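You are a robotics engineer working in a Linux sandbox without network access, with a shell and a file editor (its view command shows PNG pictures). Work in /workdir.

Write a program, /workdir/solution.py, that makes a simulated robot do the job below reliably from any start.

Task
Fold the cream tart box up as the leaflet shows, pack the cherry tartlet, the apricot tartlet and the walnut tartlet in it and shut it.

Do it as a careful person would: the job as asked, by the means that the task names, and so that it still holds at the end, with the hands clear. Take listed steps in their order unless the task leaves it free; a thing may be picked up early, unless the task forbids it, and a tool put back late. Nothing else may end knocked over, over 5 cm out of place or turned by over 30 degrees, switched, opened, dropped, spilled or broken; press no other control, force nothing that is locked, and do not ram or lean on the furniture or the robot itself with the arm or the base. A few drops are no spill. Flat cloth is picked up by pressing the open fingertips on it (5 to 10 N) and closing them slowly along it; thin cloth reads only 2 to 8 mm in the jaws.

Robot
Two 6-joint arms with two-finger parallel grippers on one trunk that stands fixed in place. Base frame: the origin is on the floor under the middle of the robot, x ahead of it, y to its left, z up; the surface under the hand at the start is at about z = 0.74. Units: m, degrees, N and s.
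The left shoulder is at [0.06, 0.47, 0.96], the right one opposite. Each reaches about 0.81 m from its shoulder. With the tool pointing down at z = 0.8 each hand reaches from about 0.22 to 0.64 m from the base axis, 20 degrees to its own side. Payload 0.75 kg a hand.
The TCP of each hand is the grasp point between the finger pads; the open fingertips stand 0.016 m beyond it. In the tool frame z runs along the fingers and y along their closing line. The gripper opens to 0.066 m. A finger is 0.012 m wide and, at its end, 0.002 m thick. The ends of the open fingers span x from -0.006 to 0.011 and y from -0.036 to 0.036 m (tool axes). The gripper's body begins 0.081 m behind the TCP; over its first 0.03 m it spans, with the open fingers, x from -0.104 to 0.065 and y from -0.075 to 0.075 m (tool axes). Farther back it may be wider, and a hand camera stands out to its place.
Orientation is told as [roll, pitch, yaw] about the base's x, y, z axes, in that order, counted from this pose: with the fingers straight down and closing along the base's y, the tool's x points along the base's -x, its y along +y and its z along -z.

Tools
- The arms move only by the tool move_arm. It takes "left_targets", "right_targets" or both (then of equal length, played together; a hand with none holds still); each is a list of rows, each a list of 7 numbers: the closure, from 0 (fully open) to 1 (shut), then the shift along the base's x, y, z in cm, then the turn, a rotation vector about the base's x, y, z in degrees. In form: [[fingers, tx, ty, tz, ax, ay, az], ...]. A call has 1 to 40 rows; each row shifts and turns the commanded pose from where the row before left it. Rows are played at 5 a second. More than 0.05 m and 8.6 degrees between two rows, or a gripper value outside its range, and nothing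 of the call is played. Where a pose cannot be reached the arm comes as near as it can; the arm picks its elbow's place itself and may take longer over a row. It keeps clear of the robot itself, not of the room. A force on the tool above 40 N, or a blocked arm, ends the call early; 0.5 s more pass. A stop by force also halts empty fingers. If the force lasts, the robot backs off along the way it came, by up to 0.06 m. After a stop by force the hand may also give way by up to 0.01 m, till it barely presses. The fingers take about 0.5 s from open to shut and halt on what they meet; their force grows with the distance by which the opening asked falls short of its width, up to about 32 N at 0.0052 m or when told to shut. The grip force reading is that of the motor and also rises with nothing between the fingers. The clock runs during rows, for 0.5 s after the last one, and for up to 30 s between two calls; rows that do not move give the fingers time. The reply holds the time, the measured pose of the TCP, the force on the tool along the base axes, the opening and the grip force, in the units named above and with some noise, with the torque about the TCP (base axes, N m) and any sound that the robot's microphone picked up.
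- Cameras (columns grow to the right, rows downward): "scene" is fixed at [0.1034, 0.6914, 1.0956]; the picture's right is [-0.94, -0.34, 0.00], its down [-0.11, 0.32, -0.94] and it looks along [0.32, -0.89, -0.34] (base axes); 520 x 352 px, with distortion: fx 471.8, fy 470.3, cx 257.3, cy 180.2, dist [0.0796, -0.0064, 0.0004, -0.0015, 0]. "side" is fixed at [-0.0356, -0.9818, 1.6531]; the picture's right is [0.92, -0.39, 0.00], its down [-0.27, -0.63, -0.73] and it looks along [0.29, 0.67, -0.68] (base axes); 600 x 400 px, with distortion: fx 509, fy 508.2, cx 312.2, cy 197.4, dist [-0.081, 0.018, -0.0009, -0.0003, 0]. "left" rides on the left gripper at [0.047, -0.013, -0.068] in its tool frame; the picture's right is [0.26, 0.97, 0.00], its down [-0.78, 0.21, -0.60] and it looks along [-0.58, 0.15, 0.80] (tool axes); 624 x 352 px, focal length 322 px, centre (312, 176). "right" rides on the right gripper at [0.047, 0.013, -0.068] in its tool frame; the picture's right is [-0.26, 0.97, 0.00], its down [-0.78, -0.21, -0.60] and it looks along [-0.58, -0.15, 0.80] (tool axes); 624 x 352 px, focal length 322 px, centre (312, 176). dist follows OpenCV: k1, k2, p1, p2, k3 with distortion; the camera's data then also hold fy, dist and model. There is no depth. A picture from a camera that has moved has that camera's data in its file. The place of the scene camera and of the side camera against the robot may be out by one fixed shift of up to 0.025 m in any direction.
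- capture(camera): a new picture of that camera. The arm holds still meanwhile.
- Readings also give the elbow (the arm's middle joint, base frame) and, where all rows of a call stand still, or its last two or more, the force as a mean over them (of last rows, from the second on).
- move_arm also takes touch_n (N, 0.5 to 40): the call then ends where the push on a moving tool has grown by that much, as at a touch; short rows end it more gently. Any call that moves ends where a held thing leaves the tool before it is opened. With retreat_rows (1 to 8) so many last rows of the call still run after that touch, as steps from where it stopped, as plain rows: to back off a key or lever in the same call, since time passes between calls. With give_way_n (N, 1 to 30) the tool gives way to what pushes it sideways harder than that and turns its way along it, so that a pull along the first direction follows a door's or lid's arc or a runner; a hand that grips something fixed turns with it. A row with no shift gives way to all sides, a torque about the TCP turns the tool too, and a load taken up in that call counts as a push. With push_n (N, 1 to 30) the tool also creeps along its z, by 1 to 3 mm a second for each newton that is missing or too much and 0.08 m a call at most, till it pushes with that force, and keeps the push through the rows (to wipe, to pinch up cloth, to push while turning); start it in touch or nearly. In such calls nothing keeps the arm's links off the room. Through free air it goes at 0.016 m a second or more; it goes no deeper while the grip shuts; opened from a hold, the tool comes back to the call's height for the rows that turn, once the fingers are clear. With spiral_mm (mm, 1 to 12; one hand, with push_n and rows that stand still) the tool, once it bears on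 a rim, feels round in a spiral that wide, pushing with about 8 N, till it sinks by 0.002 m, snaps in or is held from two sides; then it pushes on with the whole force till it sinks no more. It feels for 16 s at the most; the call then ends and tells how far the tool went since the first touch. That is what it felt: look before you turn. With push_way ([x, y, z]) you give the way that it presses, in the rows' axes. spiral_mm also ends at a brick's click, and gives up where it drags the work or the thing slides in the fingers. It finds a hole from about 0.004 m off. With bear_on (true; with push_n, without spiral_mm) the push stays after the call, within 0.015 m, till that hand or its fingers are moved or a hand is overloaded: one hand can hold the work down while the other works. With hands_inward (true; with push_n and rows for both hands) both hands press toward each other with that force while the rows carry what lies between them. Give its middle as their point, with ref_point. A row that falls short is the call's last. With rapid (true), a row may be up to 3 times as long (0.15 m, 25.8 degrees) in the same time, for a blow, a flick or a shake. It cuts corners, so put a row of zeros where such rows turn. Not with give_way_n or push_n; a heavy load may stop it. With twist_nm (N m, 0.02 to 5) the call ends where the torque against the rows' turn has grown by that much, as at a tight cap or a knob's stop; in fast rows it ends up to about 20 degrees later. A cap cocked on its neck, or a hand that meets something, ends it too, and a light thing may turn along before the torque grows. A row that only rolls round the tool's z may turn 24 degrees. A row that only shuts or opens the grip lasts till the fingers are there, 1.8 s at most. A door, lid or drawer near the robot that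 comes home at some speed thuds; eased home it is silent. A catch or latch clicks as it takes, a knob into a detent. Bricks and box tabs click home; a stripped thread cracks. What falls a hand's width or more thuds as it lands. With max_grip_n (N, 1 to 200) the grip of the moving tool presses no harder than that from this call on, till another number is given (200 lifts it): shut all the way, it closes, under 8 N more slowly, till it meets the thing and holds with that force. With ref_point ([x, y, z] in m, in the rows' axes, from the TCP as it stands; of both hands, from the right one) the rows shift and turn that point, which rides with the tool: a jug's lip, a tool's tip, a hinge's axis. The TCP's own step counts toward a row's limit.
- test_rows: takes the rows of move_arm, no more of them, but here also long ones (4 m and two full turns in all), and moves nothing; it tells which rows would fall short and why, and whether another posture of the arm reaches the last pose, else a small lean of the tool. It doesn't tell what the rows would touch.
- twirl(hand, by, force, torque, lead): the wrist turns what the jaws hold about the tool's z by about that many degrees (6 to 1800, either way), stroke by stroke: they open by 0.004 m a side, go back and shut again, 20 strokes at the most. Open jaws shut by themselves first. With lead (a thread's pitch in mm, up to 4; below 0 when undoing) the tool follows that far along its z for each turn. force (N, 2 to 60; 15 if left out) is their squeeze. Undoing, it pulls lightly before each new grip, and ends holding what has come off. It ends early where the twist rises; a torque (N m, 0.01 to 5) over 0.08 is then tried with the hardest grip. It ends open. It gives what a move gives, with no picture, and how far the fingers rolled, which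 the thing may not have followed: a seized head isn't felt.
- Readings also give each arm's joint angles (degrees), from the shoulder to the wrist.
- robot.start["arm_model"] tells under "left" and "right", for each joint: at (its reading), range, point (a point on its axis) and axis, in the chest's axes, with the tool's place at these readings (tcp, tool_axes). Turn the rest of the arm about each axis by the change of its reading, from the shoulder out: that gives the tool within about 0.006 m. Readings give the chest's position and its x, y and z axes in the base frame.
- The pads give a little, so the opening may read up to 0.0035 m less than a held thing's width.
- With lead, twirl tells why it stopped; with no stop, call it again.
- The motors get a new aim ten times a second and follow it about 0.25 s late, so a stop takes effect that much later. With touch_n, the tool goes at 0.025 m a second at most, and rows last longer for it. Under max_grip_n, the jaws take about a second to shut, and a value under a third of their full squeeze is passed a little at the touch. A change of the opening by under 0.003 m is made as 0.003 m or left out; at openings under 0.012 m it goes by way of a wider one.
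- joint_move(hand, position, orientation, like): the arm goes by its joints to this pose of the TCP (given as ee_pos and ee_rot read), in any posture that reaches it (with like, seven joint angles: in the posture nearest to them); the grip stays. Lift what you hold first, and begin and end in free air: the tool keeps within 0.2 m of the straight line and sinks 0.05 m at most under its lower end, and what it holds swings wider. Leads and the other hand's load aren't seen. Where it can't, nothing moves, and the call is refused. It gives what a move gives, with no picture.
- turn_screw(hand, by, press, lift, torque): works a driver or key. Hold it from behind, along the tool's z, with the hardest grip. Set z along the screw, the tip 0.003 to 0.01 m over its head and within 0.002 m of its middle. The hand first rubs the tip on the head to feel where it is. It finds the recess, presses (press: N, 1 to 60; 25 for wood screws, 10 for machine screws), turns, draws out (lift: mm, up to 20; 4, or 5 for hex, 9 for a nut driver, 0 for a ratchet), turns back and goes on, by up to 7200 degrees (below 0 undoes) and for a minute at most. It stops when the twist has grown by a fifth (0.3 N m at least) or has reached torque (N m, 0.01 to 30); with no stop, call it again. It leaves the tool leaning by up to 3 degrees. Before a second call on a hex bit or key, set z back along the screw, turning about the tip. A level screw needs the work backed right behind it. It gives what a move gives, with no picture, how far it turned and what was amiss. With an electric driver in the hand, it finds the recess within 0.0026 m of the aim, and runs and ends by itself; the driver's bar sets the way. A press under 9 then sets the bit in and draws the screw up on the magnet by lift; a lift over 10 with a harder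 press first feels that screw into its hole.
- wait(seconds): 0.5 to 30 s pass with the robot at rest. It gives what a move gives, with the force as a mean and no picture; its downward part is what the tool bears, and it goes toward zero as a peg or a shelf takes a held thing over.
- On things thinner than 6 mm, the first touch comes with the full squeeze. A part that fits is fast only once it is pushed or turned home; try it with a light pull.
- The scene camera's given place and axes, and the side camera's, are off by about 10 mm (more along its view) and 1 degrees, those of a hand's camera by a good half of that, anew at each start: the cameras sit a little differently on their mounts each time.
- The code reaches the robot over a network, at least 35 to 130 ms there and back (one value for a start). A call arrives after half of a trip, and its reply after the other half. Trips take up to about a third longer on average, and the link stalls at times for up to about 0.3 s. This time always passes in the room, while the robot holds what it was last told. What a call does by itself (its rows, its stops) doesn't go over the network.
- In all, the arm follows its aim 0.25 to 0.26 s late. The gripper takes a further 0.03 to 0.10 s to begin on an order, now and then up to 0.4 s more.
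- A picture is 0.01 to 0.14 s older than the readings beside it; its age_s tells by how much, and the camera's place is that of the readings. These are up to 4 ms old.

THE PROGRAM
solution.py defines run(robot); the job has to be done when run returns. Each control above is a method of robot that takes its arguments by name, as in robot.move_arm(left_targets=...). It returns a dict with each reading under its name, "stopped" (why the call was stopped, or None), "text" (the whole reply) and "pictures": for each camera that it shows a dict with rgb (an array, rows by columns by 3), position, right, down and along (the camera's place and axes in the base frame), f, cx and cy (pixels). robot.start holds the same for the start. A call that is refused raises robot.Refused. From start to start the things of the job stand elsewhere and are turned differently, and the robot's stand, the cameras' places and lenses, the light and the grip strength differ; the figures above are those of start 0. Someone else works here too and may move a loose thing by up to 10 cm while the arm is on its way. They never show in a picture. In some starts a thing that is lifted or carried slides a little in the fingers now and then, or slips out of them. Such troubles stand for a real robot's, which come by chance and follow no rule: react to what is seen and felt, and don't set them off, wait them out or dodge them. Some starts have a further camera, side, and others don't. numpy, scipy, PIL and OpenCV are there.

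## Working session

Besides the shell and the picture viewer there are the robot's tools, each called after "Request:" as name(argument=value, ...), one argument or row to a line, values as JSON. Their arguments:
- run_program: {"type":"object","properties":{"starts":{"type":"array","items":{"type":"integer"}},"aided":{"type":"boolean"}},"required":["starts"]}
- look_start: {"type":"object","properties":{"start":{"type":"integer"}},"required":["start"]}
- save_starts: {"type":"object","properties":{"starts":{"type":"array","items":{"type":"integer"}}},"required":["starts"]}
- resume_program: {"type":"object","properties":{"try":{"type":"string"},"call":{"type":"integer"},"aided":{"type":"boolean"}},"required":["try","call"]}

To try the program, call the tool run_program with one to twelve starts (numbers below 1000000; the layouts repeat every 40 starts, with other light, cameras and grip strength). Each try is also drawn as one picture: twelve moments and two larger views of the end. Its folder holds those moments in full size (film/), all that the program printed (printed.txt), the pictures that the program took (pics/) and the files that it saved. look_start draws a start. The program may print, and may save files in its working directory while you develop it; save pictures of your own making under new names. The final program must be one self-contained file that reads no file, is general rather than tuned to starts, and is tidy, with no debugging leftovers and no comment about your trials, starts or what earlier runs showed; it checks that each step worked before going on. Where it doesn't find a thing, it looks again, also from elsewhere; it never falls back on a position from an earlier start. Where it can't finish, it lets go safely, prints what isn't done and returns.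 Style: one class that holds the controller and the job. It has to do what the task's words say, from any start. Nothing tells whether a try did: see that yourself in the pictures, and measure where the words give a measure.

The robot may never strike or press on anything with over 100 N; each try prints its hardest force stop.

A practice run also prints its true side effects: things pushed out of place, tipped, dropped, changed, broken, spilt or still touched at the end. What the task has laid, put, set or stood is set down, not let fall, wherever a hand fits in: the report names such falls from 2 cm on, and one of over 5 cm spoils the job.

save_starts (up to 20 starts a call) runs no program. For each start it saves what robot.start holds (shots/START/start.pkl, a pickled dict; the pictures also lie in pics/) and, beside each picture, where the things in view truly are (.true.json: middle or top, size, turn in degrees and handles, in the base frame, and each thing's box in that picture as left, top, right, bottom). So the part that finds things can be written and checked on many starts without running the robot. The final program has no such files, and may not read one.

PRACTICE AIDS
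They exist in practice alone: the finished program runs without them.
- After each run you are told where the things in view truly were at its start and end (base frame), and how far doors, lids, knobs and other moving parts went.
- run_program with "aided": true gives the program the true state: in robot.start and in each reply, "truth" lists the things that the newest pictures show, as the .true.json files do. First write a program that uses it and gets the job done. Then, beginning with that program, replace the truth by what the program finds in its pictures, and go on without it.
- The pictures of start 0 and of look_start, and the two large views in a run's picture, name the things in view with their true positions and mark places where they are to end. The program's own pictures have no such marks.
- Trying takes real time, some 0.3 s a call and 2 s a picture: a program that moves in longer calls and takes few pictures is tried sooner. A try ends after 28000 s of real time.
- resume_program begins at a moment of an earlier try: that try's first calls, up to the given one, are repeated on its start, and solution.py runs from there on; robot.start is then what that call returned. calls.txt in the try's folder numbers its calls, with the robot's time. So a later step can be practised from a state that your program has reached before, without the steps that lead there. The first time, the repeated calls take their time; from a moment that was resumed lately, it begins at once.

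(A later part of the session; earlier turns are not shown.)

```bash
cd /workdir && sed -n 1190,1622p solution.py
```

```text
        """A place for the box where the left hand can get under the front wall, and stand on it with these leans."""
        slope = self.angle('front wall')
        work = [(RIGHT, self.on_far_side()), (LEFT, self.at_front((28, 30), -45, 44, 1, along=45))]
        work += [(LEFT, self.at_front((2, 12), lean, 20 - lean, 1)) for lean in (-28, *leans)]
        if slope < 42:
            work.append((LEFT, self.at_front((62, -1), -43, 66, 1)))
        return self.station((0.32, -0.115, 0), work)

    def start_front_wall(self):
        """Tilt the box by its far side, slip a finger under the front wall and bend that up."""
        def under(place, force=(0, 0), rows=3):
            return self.at_front(place, -50, 50, 1, force=force, rows=rows, along=20)

        self.park(LEFT)
        self.take_far_side()
        self.carry_box(RIGHT, self.front_station())
        self.go(LEFT, self.aim(LEFT, lambda: under((120, 25)), 0.05 * Z), free=True)
        held, axes = self.here(RIGHT), self.box_axes()
        tilt = turn(axes[:, 0], 6.5) @ turn(axes[:, 1], 8)
        self.go(RIGHT, pose(held.tip + axes @ (0.003, 0, 0.044), tilt @ held.axes, rows=6), hold=2)
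        self.check_card(RIGHT)
        self.expect('front wall', 25, 15)
        self.go(LEFT, under((78, 22)), hold=1)
        self.go(RIGHT, shifted(held, rows=6), shifted(held, rows=3, force=-10 * Z))
        self.go(LEFT, *[under(polar(82, slope) + polar(2, slope - 90), polar(2, slope + 100))
                        for slope in (25, 40, 55, 70)])
        self.pause(4)
        self.go(LEFT, under(polar(84, 35), rows=5), under((125, 40)))
        self.let_go(RIGHT)
        self.park(RIGHT)
        self.expect('wall top', 4, 2.5)
        self.expect('inner wall', 4, 2.5)
        self.survey(LEFT, 'front wall', v=90)

    def crease_wall_top(self):
        """Press the front wall flat with one hand, and bend the inner wall up over that with the other."""
        def lifting(wall, slope, push=0, clear=(0, 0), rows=3):
            place = polar(50, wall) + polar(31, slope) + polar(2, slope - 90) + clear
            return self.at_front(place, -45, 44, 1, force=polar(push, slope + 90), rows=rows, along=45)

        def flattening(wall, press=0, above=0):
            return self.at_front(polar(34, wall) + (0, 2.5 + above), 36, force=(0, -press), along=-5)

        self.bring_box(self.front_station(), 0.03)
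        start = self.angle('front wall')
        self.go(LEFT, self.aim(LEFT, lambda: lifting(start, start, clear=polar(39, start) + (3, -5)), 0.03 * Z),
                lifting(start, start, clear=(3, -5)), hold=1, free=True)
        self.travel(RIGHT, flattening(start, above=40), self.headroom())
        self.go(RIGHT, flattening(start, above=6), hold=1, free=True, max_grip_n=200)
        self.move({RIGHT: [flattening(start / 2, 3), flattening(0, 10), flattening(0, 22)],
                   LEFT: [lifting(start / 2, 30), lifting(0, 32, 2), lifting(0, 34, 3)]})
        self.expect('front wall', 10, 6)
        self.expect('wall top', 50, 20)
        self.go(LEFT, *[lifting(0, slope, 4, rows=4) for slope in (45, 65, 88, 108)])
        self.pause(8)
        self.go(LEFT, lifting(0, 62, rows=5), lifting(0, 62, clear=(25, 25)))
        self.lift_off(RIGHT, 0.07)
        self.survey(RIGHT, 'front wall', v=90)

    def roll_front_wall(self):
        """Stand the front wall up and roll the inner wall over the ears, while the other hand holds the base.

        Where the flat wall keeps the box too far off for the last of the roll, this only sets the wall half up."""
        def scooping(slope, push=3):
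            return self.at_front(polar(41, slope) + polar(1.5, slope - 90), -43 - 0.15 * slope, 66, 1,
                                 force=polar(push, slope + 95), rows=4)

        def rolling(wall, roll, lean, force, width=None, gap=None):
            tip = polar(50, wall) + polar(6.9, wall + min(roll - 5, 88)) + polar(35.1, wall + roll - 3.6)
            outward = polar(1, wall - 90)
            width = width or (1.5 - tip @ outward) / (polar(1, lean) @ outward)
            return self.at_front(tip, lean, width, -1, gap, force, 4)

        def before():
            return self.at_front((72, 16), -43, 66, 1)

        def around():
            return self.at_front(polar(50, self.angle('front wall')) + (10, -8), -22, 66, 1)

        place = self.front_station(3)
        low = self.angle('front wall') < 42
        halfway = self.cramped and self.angle('front wall') < 28
        self.bring_box(self.front_station() if halfway else place)
        self.hold_down(RIGHT, 0, -32, 30, 20)
        self.go(LEFT, self.aim(LEFT, before if low else around, 0.06 * Z + 0.028 * Y * low), free=True)
        start = self.angle('front wall')
        if low:
            self.go(LEFT, self.at_front((62, 0.5), -43, 66, 1, force=(0, -1)), hold=1)
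            self.go(LEFT, self.at_front((41, 1.5), -44, 66, 1), hold=1)
        self.expect_wall(51, 58, 20, 5)
        self.go(LEFT, *[scooping(slope) for slope in (15, 35, 55, 72, 86) if slope > min(start, 80)], max_grip_n=200)
        self.go(LEFT, *[rolling(*values) for values in (
            (87, 58, -55, (-3, 0)), (87, 75, -50, (-2, -1)), (88, 95, -45, (-1, -4)), (88, 110, -43, (-1, -6)),
            (88, 125, -38, (-1, -5)), (88, 144, -28, (-1, -2)))])
        self.pause(8)
        if halfway:
            self.go(LEFT, rolling(85, 120, -38, (0, 0)), scooping(70, 0), scooping(50, 0), around())
            self.lift_off(LEFT, 0.07)
        else:
            self.expect_wall(80, 75, 80, 12)
            self.go(LEFT, rolling(88, 160, -15, (-1, -2)), rolling(89, 178, -3, (0, -2), 10, 0), hold=4)
            self.lock_wall()
        self.lift_off(RIGHT, 0.1)
        self.park(RIGHT)
        for name in ('far side', 'near side', 'far front ear', 'near front ear'):
            self.expect(name, 87, 2.8)
        self.survey(LEFT, 'front wall', v=40)

    def lock_wall(self):
        """Squeeze the doubled wall low down, and lift it so that its tabs ride over the base to their slots."""
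        for _ in range(3):
            for height in (20, 25, 30):
                if self.gap(LEFT) > DOUBLED:
                    self.go(LEFT, self.at_front((1.5, height), 0, 14, 1, 0, (0, 2)), hold=2)
            self.go(LEFT, self.at_front((1.5, 18), 0, 10, 1, 0))
            width = self.gap(LEFT) / MM + 8
            self.go(LEFT, self.at_front((3, 18), -2, width, 1), self.at_front((3, 8), -2, width + 2, 1), hold=1)
            self.go(LEFT, self.at_front((1.5, 8), 1, 10, 1, 0), hold=5)
            if 2 * CARD < self.gap(LEFT) < DOUBLED:
                break
        else:
            raise RuntimeError('the inner wall does not come home')
        self.expect_wall(90, 81, 98, 2.5)
        ahead = self.box_axes()[:, 1]
        self.state[:2] += ahead[:2] * ((self.true_pose(LEFT)[0] - self.on_front_wall().tip) @ ahead)
        self.go(LEFT, self.at_front((-3.4, 8), 0, 30), self.at_front((-3.4, 70), 0, 30), free=True)
        self.touched()

    def press_tabs(self):
        """Press on the doubled wall till its tabs click into their slots; if they do not, squeeze it again."""
        def on_top(along=0):
            axes = self.box_axes()
            return pose(self.box_point(along, 86, 54), hand_axes(axes @ np.r_[0, polar(1, 84)], -axes[:, 1]), OPEN)

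        self.bring_box(self.front_station(3), 0.03)
        self.park(RIGHT)
        for along in (0, 40, -40):
            goal = self.aim(LEFT, lambda: on_top(along), 0.06 * Z + 0.03 * Y)
            self.come_down(LEFT, goal, 0.008)
            for press in (8, 18, 28):
                self.go(LEFT, shifted(goal, 0, 3, -press * Z), hold=1)
            self.lift_off(LEFT)
            if self.is_locked():
                return
        self.hold_down(RIGHT, 0, -32, 30, 20)
        self.take_front_wall()
        self.lock_wall()
        self.lift_off(RIGHT, 0.1)

    def is_locked(self):
        return self.heard.count('click') > 1

    # ------------------------------------------------------------------ the job: the lid

    def on_front_wall(self):
        return self.at_front((-3.4, 24), 0, gap=40)

    def take_front_wall(self):
        goal = self.aim(LEFT, self.on_front_wall, 0.055 * Z, 0.1)
        self.go(LEFT, shifted(goal, 0.04 * Z), goal, hold=1, free=True)
        self.grip_card(LEFT, goal, 200)

    def behind_lid(self, place, lean=-45, width=66, force=(0, 0), rows=3):
        return self.astride(self.crease('back wall', 0, X), place, lean, width, 1, None, force, rows)

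    def lid_station(self):
        flat = self.state.copy()
        self.state[[PANELS['back wall'].index, PANELS['lid'].index]] = np.radians([42, 12])
        work = [(LEFT, self.at_front((0, 24), 0, 40)), (RIGHT, self.on_flap(108, 0))]
        work += [(LEFT, self.on_tartlet(self.box_point(*spot), 28, 0)) for spot in SPOTS]
        work += [(RIGHT, self.on_wing(name, angle)) for name in ('far wing', 'near wing') for angle in (0, 75, 150)]
        place = self.station((0.335, -0.07, 0), work)
        self.state = flat
        return place

    def raise_lid(self):
        """Tilt the box by its front wall, slip a finger under the lid and bend the back wall up with it."""
        self.take_front_wall()
        self.carry_box(LEFT, self.lid_station())
        self.go(RIGHT, self.aim(RIGHT, lambda: self.behind_lid((285, 20)), 0.07 * Z), free=True)
        held, crease = self.here(LEFT), self.crease('front wall', 0, X)
        tilt = turn(crease.along, -17)
        tilted = pose(crease.point + tilt @ (held.tip - crease.point) + 0.002 * Z, tilt @ held.axes, rows=5)
        self.go(LEFT, tilted, hold=2)
        self.go(RIGHT, self.behind_lid((238, 16)), hold=1)
        self.move({LEFT: [shifted(held, rows=8, force=-3 * Z)], RIGHT: [self.behind_lid((238, 20), rows=8)]})
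        self.let_go(LEFT)
        self.expect('back wall', max(self.angle('back wall'), 4), 2)
        self.hold_down(LEFT, 0, 30, 25)
        self.expect('back wall', 42, 17)
        self.expect('lid', 12, 6)
        self.go(RIGHT, *[self.behind_lid(polar(236, slope) + polar(2, slope - 90),
                                         np.interp(slope, [30, 90], [-45, -25]),
                                         np.interp(slope, [30, 70], [66, 30]), polar(1, slope + 90))
                         for slope in (15, 30, 50, 70, 85, 100, 108, 116)])
        self.pause(8)
        self.go(RIGHT, self.behind_lid(polar(240, 93), -25, 30), self.behind_lid(polar(240, 70), -35, 30),
                self.behind_lid(polar(240, 50), -40), self.behind_lid(polar(240, 40)), self.behind_lid(polar(290, 40)))
        for name in ('flap', 'far wing', 'near wing'):
            self.expect(name, self.angle(name), 2.5)
        self.survey(RIGHT, 'back wall', 'lid', v=-130)

    def on_wing(self, name, angle):
        crease = self.crease(name, 135, -Y)
        way = crease.plane @ polar(1, angle)
        axes = hand_axes(crease.along + 0.4 * way, way if 'far' in name else -way)
        return pose(crease.point + 0.027 * way, axes, 0.045)

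    def on_flap(self, angle, start):
        """The jaws on the flap, bent from `start` to this angle, with the lid drawn down to give the wrist room."""
        hinge = self.crease('back wall', 0, X)
        goal = self.astride(self.crease('flap', 0, X), polar(20, angle), angle - 90, gap=45)
        lower = turn(hinge.along, np.interp(angle - start, [0, 60], [0, self.lid_slope() - 36]))
        return pose(hinge.point + lower @ (goal.tip - hinge.point), lower @ goal.axes, goal.gap)

    def lid_slope(self):
        return self.angle('back wall') + self.angle('lid')

    def bring_back(self):
        """After trouble, bring the open box back to where its lid is worked on."""
        if self.retrying and self.lid_slope() < 90:
            self.bring_box(self.lid_station(), 0.04)
            self.park(RIGHT)

    def fold_on_lid(self, name):
        self.bring_back()
        if self.retrying and self.lid_slope() < 42:
            self.raise_lid()
        if self.here(LEFT).force[2] > -5:
            self.hold_down(LEFT, 0, 30, 25, height=0.1)
        start, wall = self.angle(name), self.angle('back wall')
        if name == 'flap':
            self.roll_in(name, lambda angle: self.on_flap(angle, start), 108)
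            wall = 38 - self.angle('lid')
        else:
            self.roll_in(name, lambda angle: self.on_wing(name, angle), 151)
            self.expect('flap', self.angle('flap') - 3, 4)
        self.expect('back wall', wall, 5)
        self.expect('lid', self.angle('lid'), 2.8)
        self.survey(RIGHT, name, v=-130)
        if name == 'flap':
            self.lift_off(LEFT, 0.08)
            self.park(RIGHT)

    # ------------------------------------------------------------------ the job: packing and shutting

    def in_box(self, point):
        return np.all(np.abs((point - self.box_point()) @ self.box_axes())[:2] < 0.09)

    def lean_to_reach(self, point):
        """The lean toward its shoulder that the left hand needs at a point on the table."""
        distance = np.linalg.norm((point - self.arms[LEFT].points[1])[:2])
        return np.degrees(np.arcsin(np.clip((distance - REACH + 0.01) / HAND, 0.3, 0.65)))

    def on_tartlet(self, foot, lean=0, gap=OPEN):
        """The left jaws on a tartlet that stands at this point, leaning by so much or as much as reach requires."""
        back = (self.arms[LEFT].points[1] - foot) * (1, 1, 0)
        if np.linalg.norm(back) < 0.48:
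            back = Y if self.in_box(foot) else np.r_[polar(1, np.interp(foot[0], (0.23, 0.31), (25, 90))), 0]
        back = unit(back)
        up, aside = polar(1, max(lean, self.lean_to_reach(foot)))
        return pose(foot + 0.005 * Z, hand_axes(aside * back + up * Z, -back), gap)

    def find_tartlet(self):
        """Bring the left hand over a tartlet that is not yet in the box, and return the tartlet's middle."""
        for x, y in ((0.42, 0.2), (0.3, 0.24), (0.56, 0.2), (0.42, 0.02), (0.42, 0.36)):
            self.look_at(LEFT, np.array([x, y, TABLE]), X, 0.32, reach=0)
            for middle in sorted(self.tartlets_in_view(), key=self.lean_to_reach, reverse=True):
                for _ in range(3 * (not self.in_box(middle))):
                    goal = self.on_tartlet(middle)
                    self.travel(LEFT, shifted(goal, 0.065 * Z + 0.03 * goal.axes[:, 0]), 0.07)
                    self.look(LEFT)
                    near = sorted(self.tartlets_in_view(), key=lambda point: np.linalg.norm(point - middle))
                    if not near or self.in_box(near[0]):
                        break
                    if np.linalg.norm(near[0] - middle) < 0.012:
                        return near[0]
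                    middle = near[0]
        raise RuntimeError('no tartlet is to be seen outside the box')

    def count_tartlets(self):
        self.survey(LEFT, v=10)
        self.packed = [middle for middle in self.tartlets_in_view() if self.in_box(middle)]

    def carry_tartlet(self, foot, lean):
        self.travel(LEFT, shifted(self.on_tartlet(foot, lean, 0), 0.072 * Z), 0.08)
        if not self.holds_tartlet():
            raise RuntimeError('the tartlet is not in the hand')

    def holds_tartlet(self):
        return self.arms[LEFT].closure > 0.9 and self.gap(LEFT) > 0.03

    def set_down(self, foot, lean):
        goal = self.on_tartlet(foot, lean, 0)
        self.come_down(LEFT, goal)
        self.go(LEFT, shifted(goal, rows=3), hold=1)
        self.go(LEFT, shifted(goal, gap=0.06), hold=2)
        self.go(LEFT, shifted(goal, 0.08 * Z, 3, gap=0.06), free=True, max_grip_n=200)

    def pack_tartlet(self):
        """Lift a tartlet lightly by its case and set it on a free spot in the box; in trouble, put it back."""
        self.bring_back()
        spot = max(SPOTS, key=lambda spot: min(
            [0.05] + [np.linalg.norm(self.box_point(*spot) - middle) for middle in self.packed]))
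        middle = self.find_tartlet()
        lean = max(self.lean_to_reach(middle), self.lean_to_reach(self.box_point(*spot)))
        goal = self.on_tartlet(middle, lean)
        self.come_down(LEFT, goal, 0.025)
        self.go(LEFT, shifted(goal, rows=3), hold=1)
        self.go(LEFT, shifted(goal, gap=0), hold=7, max_grip_n=5)
        try:
            self.carry_tartlet(self.box_point(*spot), lean)
            if not self.look(LEFT):
                raise RuntimeError('the box is not as it was')
            self.set_down(self.box_point(*spot), lean)
        finally:
            if self.holds_tartlet():
                self.carry_tartlet(middle, lean)
                self.set_down(middle, lean)
        self.count_tartlets()

    def shut_lid(self):
        """Push the lid over against one hand, tuck the flap in against the other, and press the lid home."""
        def across(place, lean, gap, force=(0, 0)):
            crease = self.crease('back wall', 0, X)
            axes = hand_axes(crease.plane @ polar(1, 90 + lean), crease.out)
            return pose(crease.point + crease.plane @ place * MM, axes, gap, crease.plane @ force, 4)

        def pushing(wall, lid, clear=0, push=1.5, up=135):
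            outward, lean = polar(1, wall + lid - 90), np.clip(wall + lid - 105, -62, -50) if up > 0 else -38
            return across(polar(50, wall) + polar(up, wall + lid) + (4 + clear) * outward, lean, 0.05, -push * outward)

        def on_lid(length, slope):
            return np.array([-183.2, 50]) + polar(length, slope)

        def tucking(slope, flap, down, push=0, clear=0):
            corner = on_lid(172.4, slope)
            low = corner + polar(down, slope - flap) + polar(2, slope - flap + 90)
            lean = slope - np.degrees(np.arcsin((2.5 + (corner - low) @ polar(1, slope + 90)) / 42))
            force = polar(push, slope - flap - 90) + (0, -2 * (push > 0))
            return self.at_front(low + (0.3 * clear, clear), lean, 42, 1, force=force, rows=5)

        self.bring_back()
        self.go(LEFT, self.aim(LEFT, lambda: self.at_front((25, 60), -45), 0.03 * Z, 0.1),
                self.at_front((12, 42), -45), hold=1, free=True, max_grip_n=200)
        self.go(LEFT, self.at_front((3.5, 42), -45), hold=1)
        wall, lid = self.angle('back wall'), self.angle('lid')
        self.travel(RIGHT, pushing(wall, lid, 25, 0, 215), self.headroom())
        self.expect('back wall', 65, 12)
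        self.expect('lid', 55, 16)
        self.go(RIGHT, pushing(wall, lid, 25, 0, 140), hold=1)
        stages = (40, 13), (55, 15), (72, 20), (88, 27), (90, 38), (90, 48), (90, 58)
        way = [pushing(*bends) for bends in stages if sum(bends) > wall + lid]
        if lid > 30:    # the wings would catch on the ears unless the back wall is stood up first
            way = [pushing(wall, lid, 25, 0, 0), pushing(wall, 0, 12, 0, -8), pushing((wall + 90) / 2, 0, up=-8),
                   pushing(90, 0, up=-8), pushing(90, lid / 2, up=1), pushing(90, min(lid, 60), up=20)]
        self.go(RIGHT, *way, pushing(90, 66))
        self.go(LEFT, self.at_front((50, 70), -45), self.at_front((45, 130), -35, 42), tucking(24, 62, 32, clear=12),
                hold=1, free=True)
        self.go(LEFT, tucking(23, 62, 32), hold=1)
        self.go(RIGHT, across((-90, 125), -50, OPEN), across((25, 80), -35, OPEN), across((12, 28), -35, OPEN),
                hold=1, free=True)
        self.go(RIGHT, across((4, 28), -35, OPEN), hold=1)
        self.expect('flap', 70, 10)
        for values in ((20, 80, 30, 1), (18, 95, 28, 2), (16, 103, 27, 2.5), (12, 101, 23, 2.5), (8, 97, 17, 3)):
            self.go(LEFT, tucking(*values))
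        for slope, width, press in ((7, 42, 3), (5, 66, 4), (2, 66, 6), (0, 66, 7)):
            place = on_lid(138, slope) + polar(2.5, slope + 90)
            self.go(LEFT, self.at_front(place, -8, width, -1, force=(0, -press), rows=4))
        self.pause(8)
        self.lift_off(LEFT, 0.1)
        self.go(RIGHT, across((40, 60), -35, OPEN), free=True)
        for name in ('back wall', 'lid', 'flap', 'far wing', 'near wing', 'far back ear', 'near back ear'):
            self.expect(name, 90, 1.5)
        self.park(LEFT)
        if not self.look_at(RIGHT, self.box_point(0, 30, 50), Y, 0.09, 0.3) or self.view.fit.share < 0.75:
            raise RuntimeError('the box does not look shut')

    def persist(self, what, done, attempt, *arguments):
        """Try a step till it is seen to be done."""
        for number in range(TRIES):
            if done():
                return
            self.retrying, self.worked = number > 0, set()
            try:
                attempt(*arguments)
            except (RuntimeError, self.robot.Refused) as trouble:
                print('While trying to %s: %s.' % (what, trouble))
                self.withdraw()
                self.loosen()
                self.survey(RIGHT, *self.worked)
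                self.packed = [middle for middle in self.tartlets_in_view() if self.in_box(middle)]
                self.park(RIGHT)
        if not done():
            raise RuntimeError('could not ' + what)

    def steps(self):
        """The steps in their order: what each is, how it is seen to be done, and how it is tried."""
        def bent(degrees, *names, join=min):
            return lambda: join(map(self.angle, names)) > degrees

        for side in ('far', 'near'):
            yield 'raise the %s side' % side, bent(70, side + ' side'), self.fold_side, side
        for side in ('far', 'near'):
            ears = side + ' front ear', side + ' back ear'
            yield 'turn the %s ears in' % side, bent(EAR_IN, *ears), self.fold_ears, side
        yield 'raise the front wall', bent(20, 'front wall'), self.start_front_wall
        yield 'crease the wall top', bent(35, 'wall top', 'inner wall', join=sum), self.crease_wall_top
        yield 'roll the inner wall over', bent(75, 'front wall', 'inner wall'), self.roll_front_wall
        yield 'lock the tabs', self.is_locked, self.press_tabs
        yield 'raise the lid', bent(30, 'back wall'), self.raise_lid
        for name, degrees in (('far wing', 82), ('near wing', 82), ('flap', 50)):
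            yield 'fold the %s in' % name, bent(degrees, name), self.fold_on_lid, name
        for count in (1, 2, 3):
            yield 'pack tartlet %d' % count, lambda count=count: len(self.packed) >= count, self.pack_tartlet
        yield 'shut the lid', bent(174, 'back wall', 'lid', join=sum), self.shut_lid

    def work(self):
        """Do the job. Where that fails, let go and say what is left to do."""
        steps = list(self.steps())
        try:
            self.get_bearings()
            while steps:
                self.persist(*steps[0])
                steps.pop(0)
            print('The box is folded, packed and shut.')
        except (RuntimeError, self.robot.Refused) as trouble:
            print('Stopped: %s. Not done: %s.' % (trouble, '; '.join(step[0] for step in steps)))
        self.withdraw()


def run(robot):
    Packer(robot).work()
```

Request:
run_program(
  starts=[244,294,230,231,232,233,234,235,236,237,238,239],
)

```text
start 244: the program ran to its end; ended at 228 s after 108 calls; force stops 0; side effects: none; picture: runs/100_start244/film.png
truly, at the start (base frame, m): cream tart box middle [0.335, -0.226, 0.741], turned -178.0 degrees; cherry tartlet middle [0.405, 0.057, 0.754], turned -30.0 degrees; cream tart box inside top [0.335, -0.228, 0.743], turned -178.0 degrees; apricot tartlet middle [0.449, 0.126, 0.754], turned 10.0 degrees; walnut tartlet middle [0.493, 0.196, 0.754], turned 50.0 degrees; black baking tray middle [0.449, 0.126, 0.746], turned -30.0 degrees; cream tart box front wall middle [0.331, -0.109, 0.741], turned to -0.0 degrees (shut 90.0, open 0.0); cream tart box left side middle [0.457, -0.222, 0.741], turned to 0.0 degrees (shut 90.0, open 0.0); cream tart box wall top middle [0.33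, -0.081, 0.741], turned to -0.0 degrees (shut 90.0, open 0.0); cream tart box left front ear middle [0.453, -0.105, 0.741], turned to -0.0 degrees (shut 90.0, open 0.0); cream tart box inner wall middle [0.329, -0.053, 0.741], turned to 0.0 degrees (shut 90.0, open 0.0); cream tart box back wall middle [0.339, -0.343, 0.741], turned to -0.0 degrees (shut 90.0, open 0.0); cream tart box right side middle [0.212, -0.23, 0.741], turned to 0.0 degrees (shut 90.0, open 0.0); cream tart box right front ear middle [0.208, -0.113, 0.741], turned to -0.0 degrees (shut 90.0, open 0.0); cream tart box left back ear middle [0.461, -0.338, 0.741], turned to 0.0 degrees (shut 90.0, open 0.0); tart box leaflet middle [0.64, -0.326, 0.873], turned -101.0 degrees
truly, at the end (base frame, m): cream tart box middle [0.209, -0.188, 0.742], turned 178.0 degrees; cherry tartlet middle [0.405, 0.057, 0.754], turned -30.0 degrees; cream tart box inside top [0.209, -0.189, 0.743], turned 178.0 degrees; apricot tartlet middle [0.449, 0.126, 0.754], turned 10.0 degrees; walnut tartlet middle [0.493, 0.196, 0.754], turned 50.0 degrees; cream tart box left back ear middle [0.324, -0.308, 0.754], turned to 1.1 degrees (shut 90.0, open 0.0); cream tart box left side middle [0.328, -0.192, 0.753], turned to 28.3 degrees (shut 90.0, open 0.0); cream tart box back wall middle [0.205, -0.304, 0.742], turned to 0.0 degrees (shut 90.0, open 0.0); cream tart box left lid wing middle [0.313, -0.423, 0.742], turned to 0.4 degrees (shut 90.0, open 0.0); cream tart box lid middle [0.201, -0.416, 0.742], turned to 0.0 degrees (shut 90.0, open 0.0); cream tart box left front ear middle [0.332, -0.074, 0.754], turned to 1.1 degrees (shut 90.0, open 0.0); cream tart box right back ear middle [0.082, -0.3, 0.742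], turned to 0.5 degrees (shut 90.0, open 0.0); black baking tray middle [0.449, 0.126, 0.746], turned -30.0 degrees; cream tart box front wall middle [0.213, -0.071, 0.742], turned to 0.0 degrees (shut 90.0, open 0.0); cream tart box right side middle [0.086, -0.183, 0.742], turned to 0.6 degrees (shut 90.0, open 0.0); cream tart box right lid wing middle [0.088, -0.415, 0.742], turned to 0.5 degrees (shut 90.0, open 0.0)
truly, parts that move: cream tart box front wall turns from 90 (shut) to 0 (open) degrees: -0 at the start, -0 to 0.2 on the way, 0 at the end; cream tart box left side turns from 90 (shut) to 0 (open) degrees: 0 at the start, 0 to 31.4 on the way, 28.3 at the end; cream tart box wall top turns from 90 (shut) to 0 (open) degrees: -0 at the start, -0 to -0 on the way, 0 at the end; cream tart box left front ear turns from 90 (shut) to 0 (open) degrees: -0 at the start, -0 to 1.1 on the way, 1.1 at the end; cream tart box inner wall turns from 90 (shut) to 0 (open) degrees: 0 at the start, 0 to 0 on the way, 0 at the end; cream tart box back wall turns from 90 (shut) to 0 (open) degrees: -0 at the start, -2.7 to -0 on the way, 0 at the end; cream tart box right side turns from 90 (shut) to 0 (open) degrees: 0 at the start, 0 to 0.6 on the way, 0.6 at the end; cream tart box right front ear turns from 90 (shut) to 0 (open) degrees: -0 at the start, -0.2 to 0.1 on the way, -0.2 at the end
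While trying to raise the far side: the right hand holds no card.
While trying to raise the far side: an arm fell short.
While trying to raise the far side: an arm fell short.
While trying to raise the far side: an arm fell short.
While trying to raise the far side: an arm fell short.
While trying to raise the far side: an arm fell short.
While trying to raise the far side: an arm fell short.
While trying to raise the far side: an arm fell short.
Stopped: could not raise the far side. Not done: raise the far side; raise the near side; turn the far ears in; turn the near ears in; raise the front wall; crease the wall top; roll the inner wall over; lock the tabs; raise the lid; fold the far wing in; fold the near wing in; fold the flap in; pack tartlet 1; pack tartlet 2; pack tartlet 3; shut the lid.

start 294: the program ran to its end; ended at 948 s after 386 calls; force stops 0; side effects: none; picture: runs/100_start294/film.png
truly, at the start (base frame, m): cream tart box middle [0.452, -0.236, 0.741], turned -179.0 degrees; cherry tartlet middle [0.476, 0.182, 0.754], turned 159.0 degrees; cream tart box inside top [0.452, -0.237, 0.743], turned -179.0 degrees; apricot tartlet middle [0.443, 0.107, 0.754], turned -161.0 degrees; walnut tartlet middle [0.41, 0.032, 0.754], turned -121.0 degrees; cream tart box right front ear middle [0.326, -0.121, 0.741], turned to -0.0 degrees (shut 90.0, open 0.0); cream tart box right side middle [0.329, -0.239, 0.741], turned to 0.0 degrees (shut 90.0, open 0.0); cream tart box front wall middle [0.449, -0.119, 0.741], turned to -0.0 degrees (shut 90.0, open 0.0); cream tart box wall top middle [0.448, -0.091, 0.741], turned to -0.0 degrees (shut 90.0, open 0.0); cream tart box inner wall middle [0.447, -0.063, 0.741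], turned to 0.0 degrees (shut 90.0, open 0.0); cream tart box right back ear middle [0.332, -0.355, 0.741], turned to 0.0 degrees (shut 90.0, open 0.0); black baking tray middle [0.443, 0.107, 0.746], turned 159.0 degrees; cream tart box back wall middle [0.455, -0.352, 0.741], turned to -0.0 degrees (shut 90.0, open 0.0); cream tart box left front ear middle [0.571, -0.115, 0.741], turned to -0.0 degrees (shut 90.0, open 0.0); cream tart box left side middle [0.574, -0.233, 0.741], turned to 0.0 degrees (shut 90.0, open 0.0); cream tart box right lid wing middle [0.345, -0.47, 0.741], turned to 0.0 degrees (shut 90.0, open 0.0)
truly, at the end (base frame, m): cream tart box middle [0.313, -0.121, 0.741], turned -172.0 degrees; cherry tartlet middle [0.275, -0.149, 0.752], turned 124.0 degrees; cream tart box inside top [0.313, -0.123, 0.743], turned -172.0 degrees; apricot tartlet middle [0.35, -0.129, 0.752], turned 179.0 degrees; walnut tartlet middle [0.305, -0.084, 0.752], turned -136.0 degrees; cream tart box back wall middle [0.327, -0.212, 0.767], turned to 88.2 degrees (shut 90.0, open 0.0); cream tart box right back ear middle [0.257, -0.218, 0.767], turned to 90.4 degrees (shut 90.0, open 0.0); cream tart box lid middle [0.314, -0.128, 0.789], turned to 93.6 degrees (shut 90.0, open 0.0); cream tart box left back ear middle [0.395, -0.198, 0.767], turned to 90.4 degrees (shut 90.0, open 0.0); cream tart box right lid wing middle [0.221, -0.139, 0.769], turned to 87.9 degrees (shut 90.0, open 0.0); cream tart box right side middle [0.216, -0.136, 0.767], turned to 89.5 degrees (shut 90.0, open 0.0); cream tart box left lid wing middle [0.406, -0.111, 0.769], turned to 87.9 degrees (shut 90.0, open 0.0); cream tart box left side middle [0.41, -0.107, 0.767],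 turned to 89.5 degrees (shut 90.0, open 0.0); cream tart box wall top middle [0.3, -0.034, 0.792], turned to 84.0 degrees (shut 90.0, open 0.0); cream tart box lid flap middle [0.301, -0.042, 0.765], turned to 86.3 degrees (shut 90.0, open 0.0); cream tart box inner wall middle [0.301, -0.037, 0.768], turned to 95.1 degrees (shut 90.0, open 0.0)
truly, parts that move: cream tart box right front ear turns from 90 (shut) to 0 (open) degrees: -0 at the start, -1.9 to 146.7 on the way, 89.6 at the end; cream tart box right side turns from 90 (shut) to 0 (open) degrees: 0 at the start, 0 to 135.8 on the way, 89.5 at the end; cream tart box front wall turns from 90 (shut) to 0 (open) degrees: -0 at the start, -1.1 to 90.5 on the way, 89.5 at the end; cream tart box wall top turns from 90 (shut) to 0 (open) degrees: -0 at the start, -0.1 to 96.1 on the way, 84 at the end; cream tart box inner wall turns from 90 (shut) to 0 (open) degrees: 0 at the start, 0 to 109 on the way, 95.1 at the end; cream tart box right back ear turns from 90 (shut) to 0 (open) degrees: 0 at the start, -2 to 146.4 on the way, 90.4 at the end; cream tart box back wall turns from 90 (shut) to 0 (open) degrees: -0 at the start, -1.7 to 90.5 on the way, 88.2 at the end; cream tart box left front ear turns from 90 (shut) to 0 (open) degrees: -0 at the start, -2 to 146.4 on the way, 89.6 at the end
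While trying to crease the wall top: the right hand holds no card.
While trying to shut the lid: the box does not look shut.
The box is folded, packed and shut.

start 230: the program ran to its end; ended at 287 s after 166 calls; force stops 8, the hardest at 46 N; side effects: none; picture: runs/100_start230/film.png
truly, at the start (base frame, m): cream tart box middle [0.39, -0.19, 0.741], turned -180.0 degrees; cherry tartlet middle [0.412, 0.078, 0.754], turned -19.0 degrees; cream tart box inside top [0.39, -0.192, 0.743], turned -180.0 degrees; apricot tartlet middle [0.443, 0.154, 0.754], turned 21.0 degrees; walnut tartlet middle [0.474, 0.23, 0.754], turned 61.0 degrees; cream tart box right side middle [0.267, -0.19, 0.741], turned to 0.0 degrees (shut 90.0, open 0.0); cream tart box back wall middle [0.39, -0.307, 0.741], turned to -0.0 degrees (shut 90.0, open 0.0); cream tart box front wall middle [0.39, -0.073, 0.741], turned to -0.0 degrees (shut 90.0, open 0.0); cream tart box left side middle [0.513, -0.19, 0.741], turned to 0.0 degrees (shut 90.0, open 0.0); cream tart box right back ear middle [0.268, -0.306, 0.741], turned to 0.0 degrees (shut 90.0, open 0.0); cream tart box wall top middle [0.39, -0.045, 0.741], turned to -0.0 degrees (shut 90.0, open 0.0); cream tart box right front ear middle [0.268, -0.073, 0.741], turned to -0.0 degrees (shut 90.0, open 0.0); cream tart box left back ear middle [0.513, -0.306, 0.741], turned to 0.0 degrees (shut 90.0, open 0.0); cream tart box inner wall middle [0.39, -0.017, 0.741], turned to 0.0 degrees (shut 90.0, open 0.0); cream tart box left front ear middle [0.513, -0.073, 0.741], turned to -0.0 degrees (shut 90.0, open 0.0); cream tart box lid middle [0.39, -0.418, 0.741], turned to 0.0 degrees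 (shut 90.0, open 0.0)
truly, at the end (base frame, m): cream tart box middle [0.311, -0.175, 0.742], turned 180.0 degrees; cherry tartlet middle [0.412, 0.078, 0.754], turned -19.0 degrees; cream tart box inside top [0.311, -0.177, 0.743], turned 180.0 degrees; apricot tartlet middle [0.443, 0.154, 0.754], turned 21.0 degrees; walnut tartlet middle [0.474, 0.23, 0.754], turned 61.0 degrees; cream tart box back wall middle [0.311, -0.292, 0.741], turned to -0.0 degrees (shut 90.0, open 0.0); cream tart box lid middle [0.31, -0.404, 0.741], turned to 0.0 degrees (shut 90.0, open 0.0); cream tart box left back ear middle [0.433, -0.292, 0.742], turned to 0.0 degrees (shut 90.0, open 0.0); cream tart box right back ear middle [0.188, -0.291, 0.742], turned to 0.1 degrees (shut 90.0, open 0.0); cream tart box left lid wing middle [0.423, -0.407, 0.742], turned to 0.0 degrees (shut 90.0, open 0.0); cream tart box right lid wing middle [0.198, -0.406, 0.742], turned to 0.0 degrees (shut 90.0, open 0.0); cream tart box left side middle [0.434, -0.176, 0.742], turned to 0.0 degrees (shut 90.0, open 0.0); cream tart box right side middle [0.188, -0.175, 0.742], turned to 0.1 degrees (shut 90.0, open 0.0); cream tart box lid flap middle [0.31, -0.511, 0.742], turned to 0.0 degrees (shut 90.0, open 0.0); black baking tray middle [0.443, 0.154, 0.746], turned -19.0 degrees; cream tart box front wall middle [0.312, -0.059, 0.742], turned to 0.0 degrees (shut 90.0, open 0.0)
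truly, parts that move: cream tart box right side turns from 90 (shut) to 0 (open) degrees: 0 at the start, 0 to 0.1 on the way, 0.1 at the end; cream tart box back wall turns from 90 (shut) to 0 (open) degrees: -0 at the start, -0 to 0.1 on the way, -0 at the end; cream tart box front wall turns from 90 (shut) to 0 (open) degrees: -0 at the start, -0 to 0.1 on the way, 0 at the end; cream tart box left side turns from 90 (shut) to 0 (open) degrees: 0 at the start, 0 to 6.4 on the way, 0 at the end; cream tart box right back ear turns from 90 (shut) to 0 (open) degrees: 0 at the start, 0 to 0.1 on the way, 0.1 at the end; cream tart box wall top turns from 90 (shut) to 0 (open) degrees: -0 at the start, -0 to -0 on the way, -0 at the end; cream tart box right front ear turns from 90 (shut) to 0 (open) degrees: -0 at the start, -0 to 0.1 on the way, 0.1 at the end; cream tart box left back ear turns from 90 (shut) to 0 (open) degrees: 0 at the start, -0.4 to 0.1 on the way, 0 at the end
While trying to raise the far side: stopped in row 4 (right hand): the force on the tool passed its limit at 46 N (the readings are from after the stop); the commanded pose is now the measured one.
While trying to raise the far side: stopped in row 3 (right hand): the force on the tool passed its limit at 45 N (the readings are from after the stop); the commanded pose is now the measured one.
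While trying to raise the far side: stopped in row 3 (right hand): the force on the tool passed its limit at 44 N (the readings are from after the stop); the commanded pose is now the measured one.
While trying to raise the far side: stopped in row 3 (right hand): the force on the tool passed its limit at 44 N (the readings are from after the stop); the commanded pose is now the measured one.
While trying to raise the far side: stopped in row 3 (right hand): the force on the tool passed its limit at 44 N (the readings are from after the stop); the commanded pose is now the measured one.
While trying to raise the far side: stopped in row 3 (right hand): the force on the tool passed its limit at 44 N (the readings are from after the stop); the commanded pose is now the measured one.
While trying to raise the far side: stopped in row 5 (right hand): the force on the tool passed its limit at 43 N (the readings are from after the stop); the commanded pose is now the measured one.
While trying to raise the far side: stopped in row 3 (right hand): the force on the tool passed its limit at 44 N (the readings are from after the stop); the commanded pose is now the measured one.
Stopped: could not raise the far side. Not done: raise the far side; raise the near side; turn the far ears in; turn the near ears in; raise the front wall; crease the wall top; roll the inner wall over; lock the tabs; raise the lid; fold the far wing in; fold the near wing in; fold the flap in; pack tartlet 1; pack tartlet 2; pack tartlet 3; shut the lid.

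start 231: the program ran to its end; ended at 841 s after 340 calls; force stops 1, the hardest at 40 N; side effects: none; picture: runs/100_start231/film.png
truly, at the start (base frame, m): cream tart box middle [0.357, -0.037, 0.741], turned -164.0 degrees; cherry tartlet middle [0.27, 0.222, 0.754], turned -12.0 degrees; cream tart box inside top [0.358, -0.038, 0.743], turned -164.0 degrees; apricot tartlet middle [0.291, 0.302, 0.754], turned 28.0 degrees; walnut tartlet middle [0.312, 0.381, 0.754], turned 68.0 degrees; cream tart box front wall middle [0.324, 0.075, 0.741], turned to -0.0 degrees (shut 90.0, open 0.0); cream tart box right front ear middle [0.207, 0.042, 0.741], turned to -0.0 degrees (shut 90.0, open 0.0); cream tart box right side middle [0.24, -0.071, 0.741], turned to 0.0 degrees (shut 90.0, open 0.0); cream tart box wall top middle [0.316, 0.103, 0.741], turned to -0.0 degrees (shut 90.0, open 0.0); black baking tray middle [0.291, 0.302, 0.746], turned -12.0 degrees; cream tart box inner wall middle [0.309, 0.129, 0.741], turned to 0.0 degrees (shut 90.0, open 0.0); cream tart box left front ear middle [0.442, 0.111, 0.741], turned to -0.0 degrees (shut 90.0, open 0.0); cream tart box back wall middle [0.39, -0.149, 0.741], turned to -0.0 degrees (shut 90.0, open 0.0); cream tart box left side middle [0.475, -0.002, 0.741], turned to 0.0 degrees (shut 90.0, open 0.0); cream tart box right back ear middle [0.273, -0.183, 0.741], turned to 0.0 degrees (shut 90.0, open 0.0); cream tart box left back ear middle [0.508, -0.114, 0.741], turned to 0.0 degrees (shut 90.0, open 0.0)
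truly, at the end (base frame, m): cream tart box middle [0.339, -0.061, 0.741], turned -179.0 degrees; cherry tartlet middle [0.335, -0.026, 0.752], turned 48.0 degrees; cream tart box inside top [0.339, -0.063, 0.743], turned -179.0 degrees; apricot tartlet middle [0.375, -0.075, 0.752], turned 73.0 degrees; walnut tartlet middle [0.297, -0.08, 0.752], turned 91.0 degrees; black baking tray middle [0.291, 0.302, 0.746], turned -12.0 degrees; cream tart box back wall middle [0.341, -0.154, 0.767], turned to 88.1 degrees (shut 90.0, open 0.0); cream tart box right back ear middle [0.271, -0.151, 0.767], turned to 90.4 degrees (shut 90.0, open 0.0); cream tart box left back ear middle [0.41, -0.148, 0.767], turned to 90.4 degrees (shut 90.0, open 0.0); cream tart box lid middle [0.34, -0.068, 0.788], turned to 94.1 degrees (shut 90.0, open 0.0); cream tart box right lid wing middle [0.246, -0.067, 0.769], turned to 87.9 degrees (shut 90.0, open 0.0); cream tart box right side middle [0.242, -0.063, 0.767], turned to 89.6 degrees (shut 90.0, open 0.0); cream tart box wall top middle [0.338, 0.027, 0.792], turned to 83.5 degrees (shut 90.0, open 0.0); cream tart box left lid wing middle [0.433, -0.064, 0.769], turned to 87.9 degrees (shut 90.0, open 0.0); cream tart box left side middle [0.437, -0.06, 0.767], turned to 89.6 degrees (shut 90.0, open 0.0); cream tart box front wall middle [0.338, 0.03, 0.767], turned to 89.5 degrees (shut 90.0, open 0.0)
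truly, parts that move: cream tart box front wall turns from 90 (shut) to 0 (open) degrees: -0 at the start, -1.7 to 90.5 on the way, 89.5 at the end; cream tart box right front ear turns from 90 (shut) to 0 (open) degrees: -0 at the start, -2.7 to 146.7 on the way, 89.6 at the end; cream tart box right side turns from 90 (shut) to 0 (open) degrees: 0 at the start, 0 to 135.2 on the way, 89.6 at the end; cream tart box wall top turns from 90 (shut) to 0 (open) degrees: -0 at the start, -0.2 to 99.6 on the way, 83.5 at the end; cream tart box inner wall turns from 90 (shut) to 0 (open) degrees: 0 at the start, 0 to 108.8 on the way, 95.6 at the end; cream tart box left front ear turns from 90 (shut) to 0 (open) degrees: -0 at the start, -1.4 to 146.2 on the way, 89.6 at the end; cream tart box back wall turns from 90 (shut) to 0 (open) degrees: -0 at the start, -0.7 to 90.5 on the way, 88.1 at the end; cream tart box left side turns from 90 (shut) to 0 (open) degrees: 0 at the start, 0 to 135.4 on the way, 89.6 at the end
While trying to raise the far side: stopped in row 3 (right hand): the force on the tool passed its limit at 40 N (the readings are from after the stop); the commanded pose is now the measured one.
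The box is folded, packed and shut.

start 232: the program ran to its end; ended at 892 s after 367 calls; force stops 0; side effects: none; picture: runs/100_start232/film.png
truly, at the start (base frame, m): cream tart box middle [0.417, -0.154, 0.741], turned 169.0 degrees; cherry tartlet middle [0.543, 0.264, 0.754], turned 178.0 degrees; cream tart box inside top [0.416, -0.156, 0.743], turned 169.0 degrees; apricot tartlet middle [0.537, 0.183, 0.754], turned -142.0 degrees; walnut tartlet middle [0.53, 0.101, 0.754], turned -102.0 degrees; cream tart box right side middle [0.296, -0.131, 0.741], turned to 0.0 degrees (shut 90.0, open 0.0); cream tart box right front ear middle [0.319, -0.016, 0.741], turned to -0.0 degrees (shut 90.0, open 0.0); cream tart box front wall middle [0.439, -0.04, 0.741], turned to -0.0 degrees (shut 90.0, open 0.0); cream tart box wall top middle [0.444, -0.012, 0.741], turned to -0.0 degrees (shut 90.0, open 0.0); cream tart box right back ear middle [0.274, -0.245, 0.741], turned to 0.0 degrees (shut 90.0, open 0.0); cream tart box inner wall middle [0.45, 0.015, 0.741], turned to 0.0 degrees (shut 90.0, open 0.0); cream tart box back wall middle [0.395, -0.269, 0.741], turned to -0.0 degrees (shut 90.0, open 0.0); cream tart box left side middle [0.537, -0.178, 0.741], turned to 0.0 degrees (shut 90.0, open 0.0); cream tart box left front ear middle [0.559, -0.062, 0.741], turned to -0.0 degrees (shut 90.0, open 0.0); black baking tray middle [0.537, 0.183, 0.746], turned 178.0 degrees; cream tart box left back ear middle [0.515, -0.292, 0.741], turned to 0.0 degrees (shut 90.0, open 0.0)
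truly, at the end (base frame, m): cream tart box middle [0.337, -0.061, 0.741], turned 179.0 degrees; cherry tartlet middle [0.333, -0.026, 0.752], turned 139.0 degrees; cream tart box inside top [0.337, -0.063, 0.743], turned 179.0 degrees; apricot tartlet middle [0.372, -0.078, 0.752], turned -170.0 degrees; walnut tartlet middle [0.294, -0.082, 0.752], turned -130.0 degrees; cream tart box back wall middle [0.335, -0.153, 0.767], turned to 87.6 degrees (shut 90.0, open 0.0); cream tart box right back ear middle [0.266, -0.148, 0.767], turned to 89.7 degrees (shut 90.0, open 0.0); cream tart box left back ear middle [0.405, -0.15, 0.767], turned to 89.6 degrees (shut 90.0, open 0.0); cream tart box lid middle [0.336, -0.068, 0.788], turned to 94.6 degrees (shut 90.0, open 0.0); cream tart box right lid wing middle [0.243, -0.064, 0.769], turned to 87.9 degrees (shut 90.0, open 0.0); cream tart box right side middle [0.239, -0.06, 0.767], turned to 89.6 degrees (shut 90.0, open 0.0); cream tart box wall top middle [0.338, 0.028, 0.792], turned to 83.8 degrees (shut 90.0, open 0.0); cream tart box left lid wing middle [0.43, -0.067, 0.769], turned to 87.9 degrees (shut 90.0, open 0.0); cream tart box front wall middle [0.338, 0.031, 0.767], turned to 89.5 degrees (shut 90.0, open 0.0); cream tart box right front ear middle [0.269, 0.028, 0.767], turned to 89.6 degrees (shut 90.0, open 0.0); cream tart box left side middle [0.434, -0.062, 0.767], turned to 89.6 degrees (shut 90.0, open 0.0)
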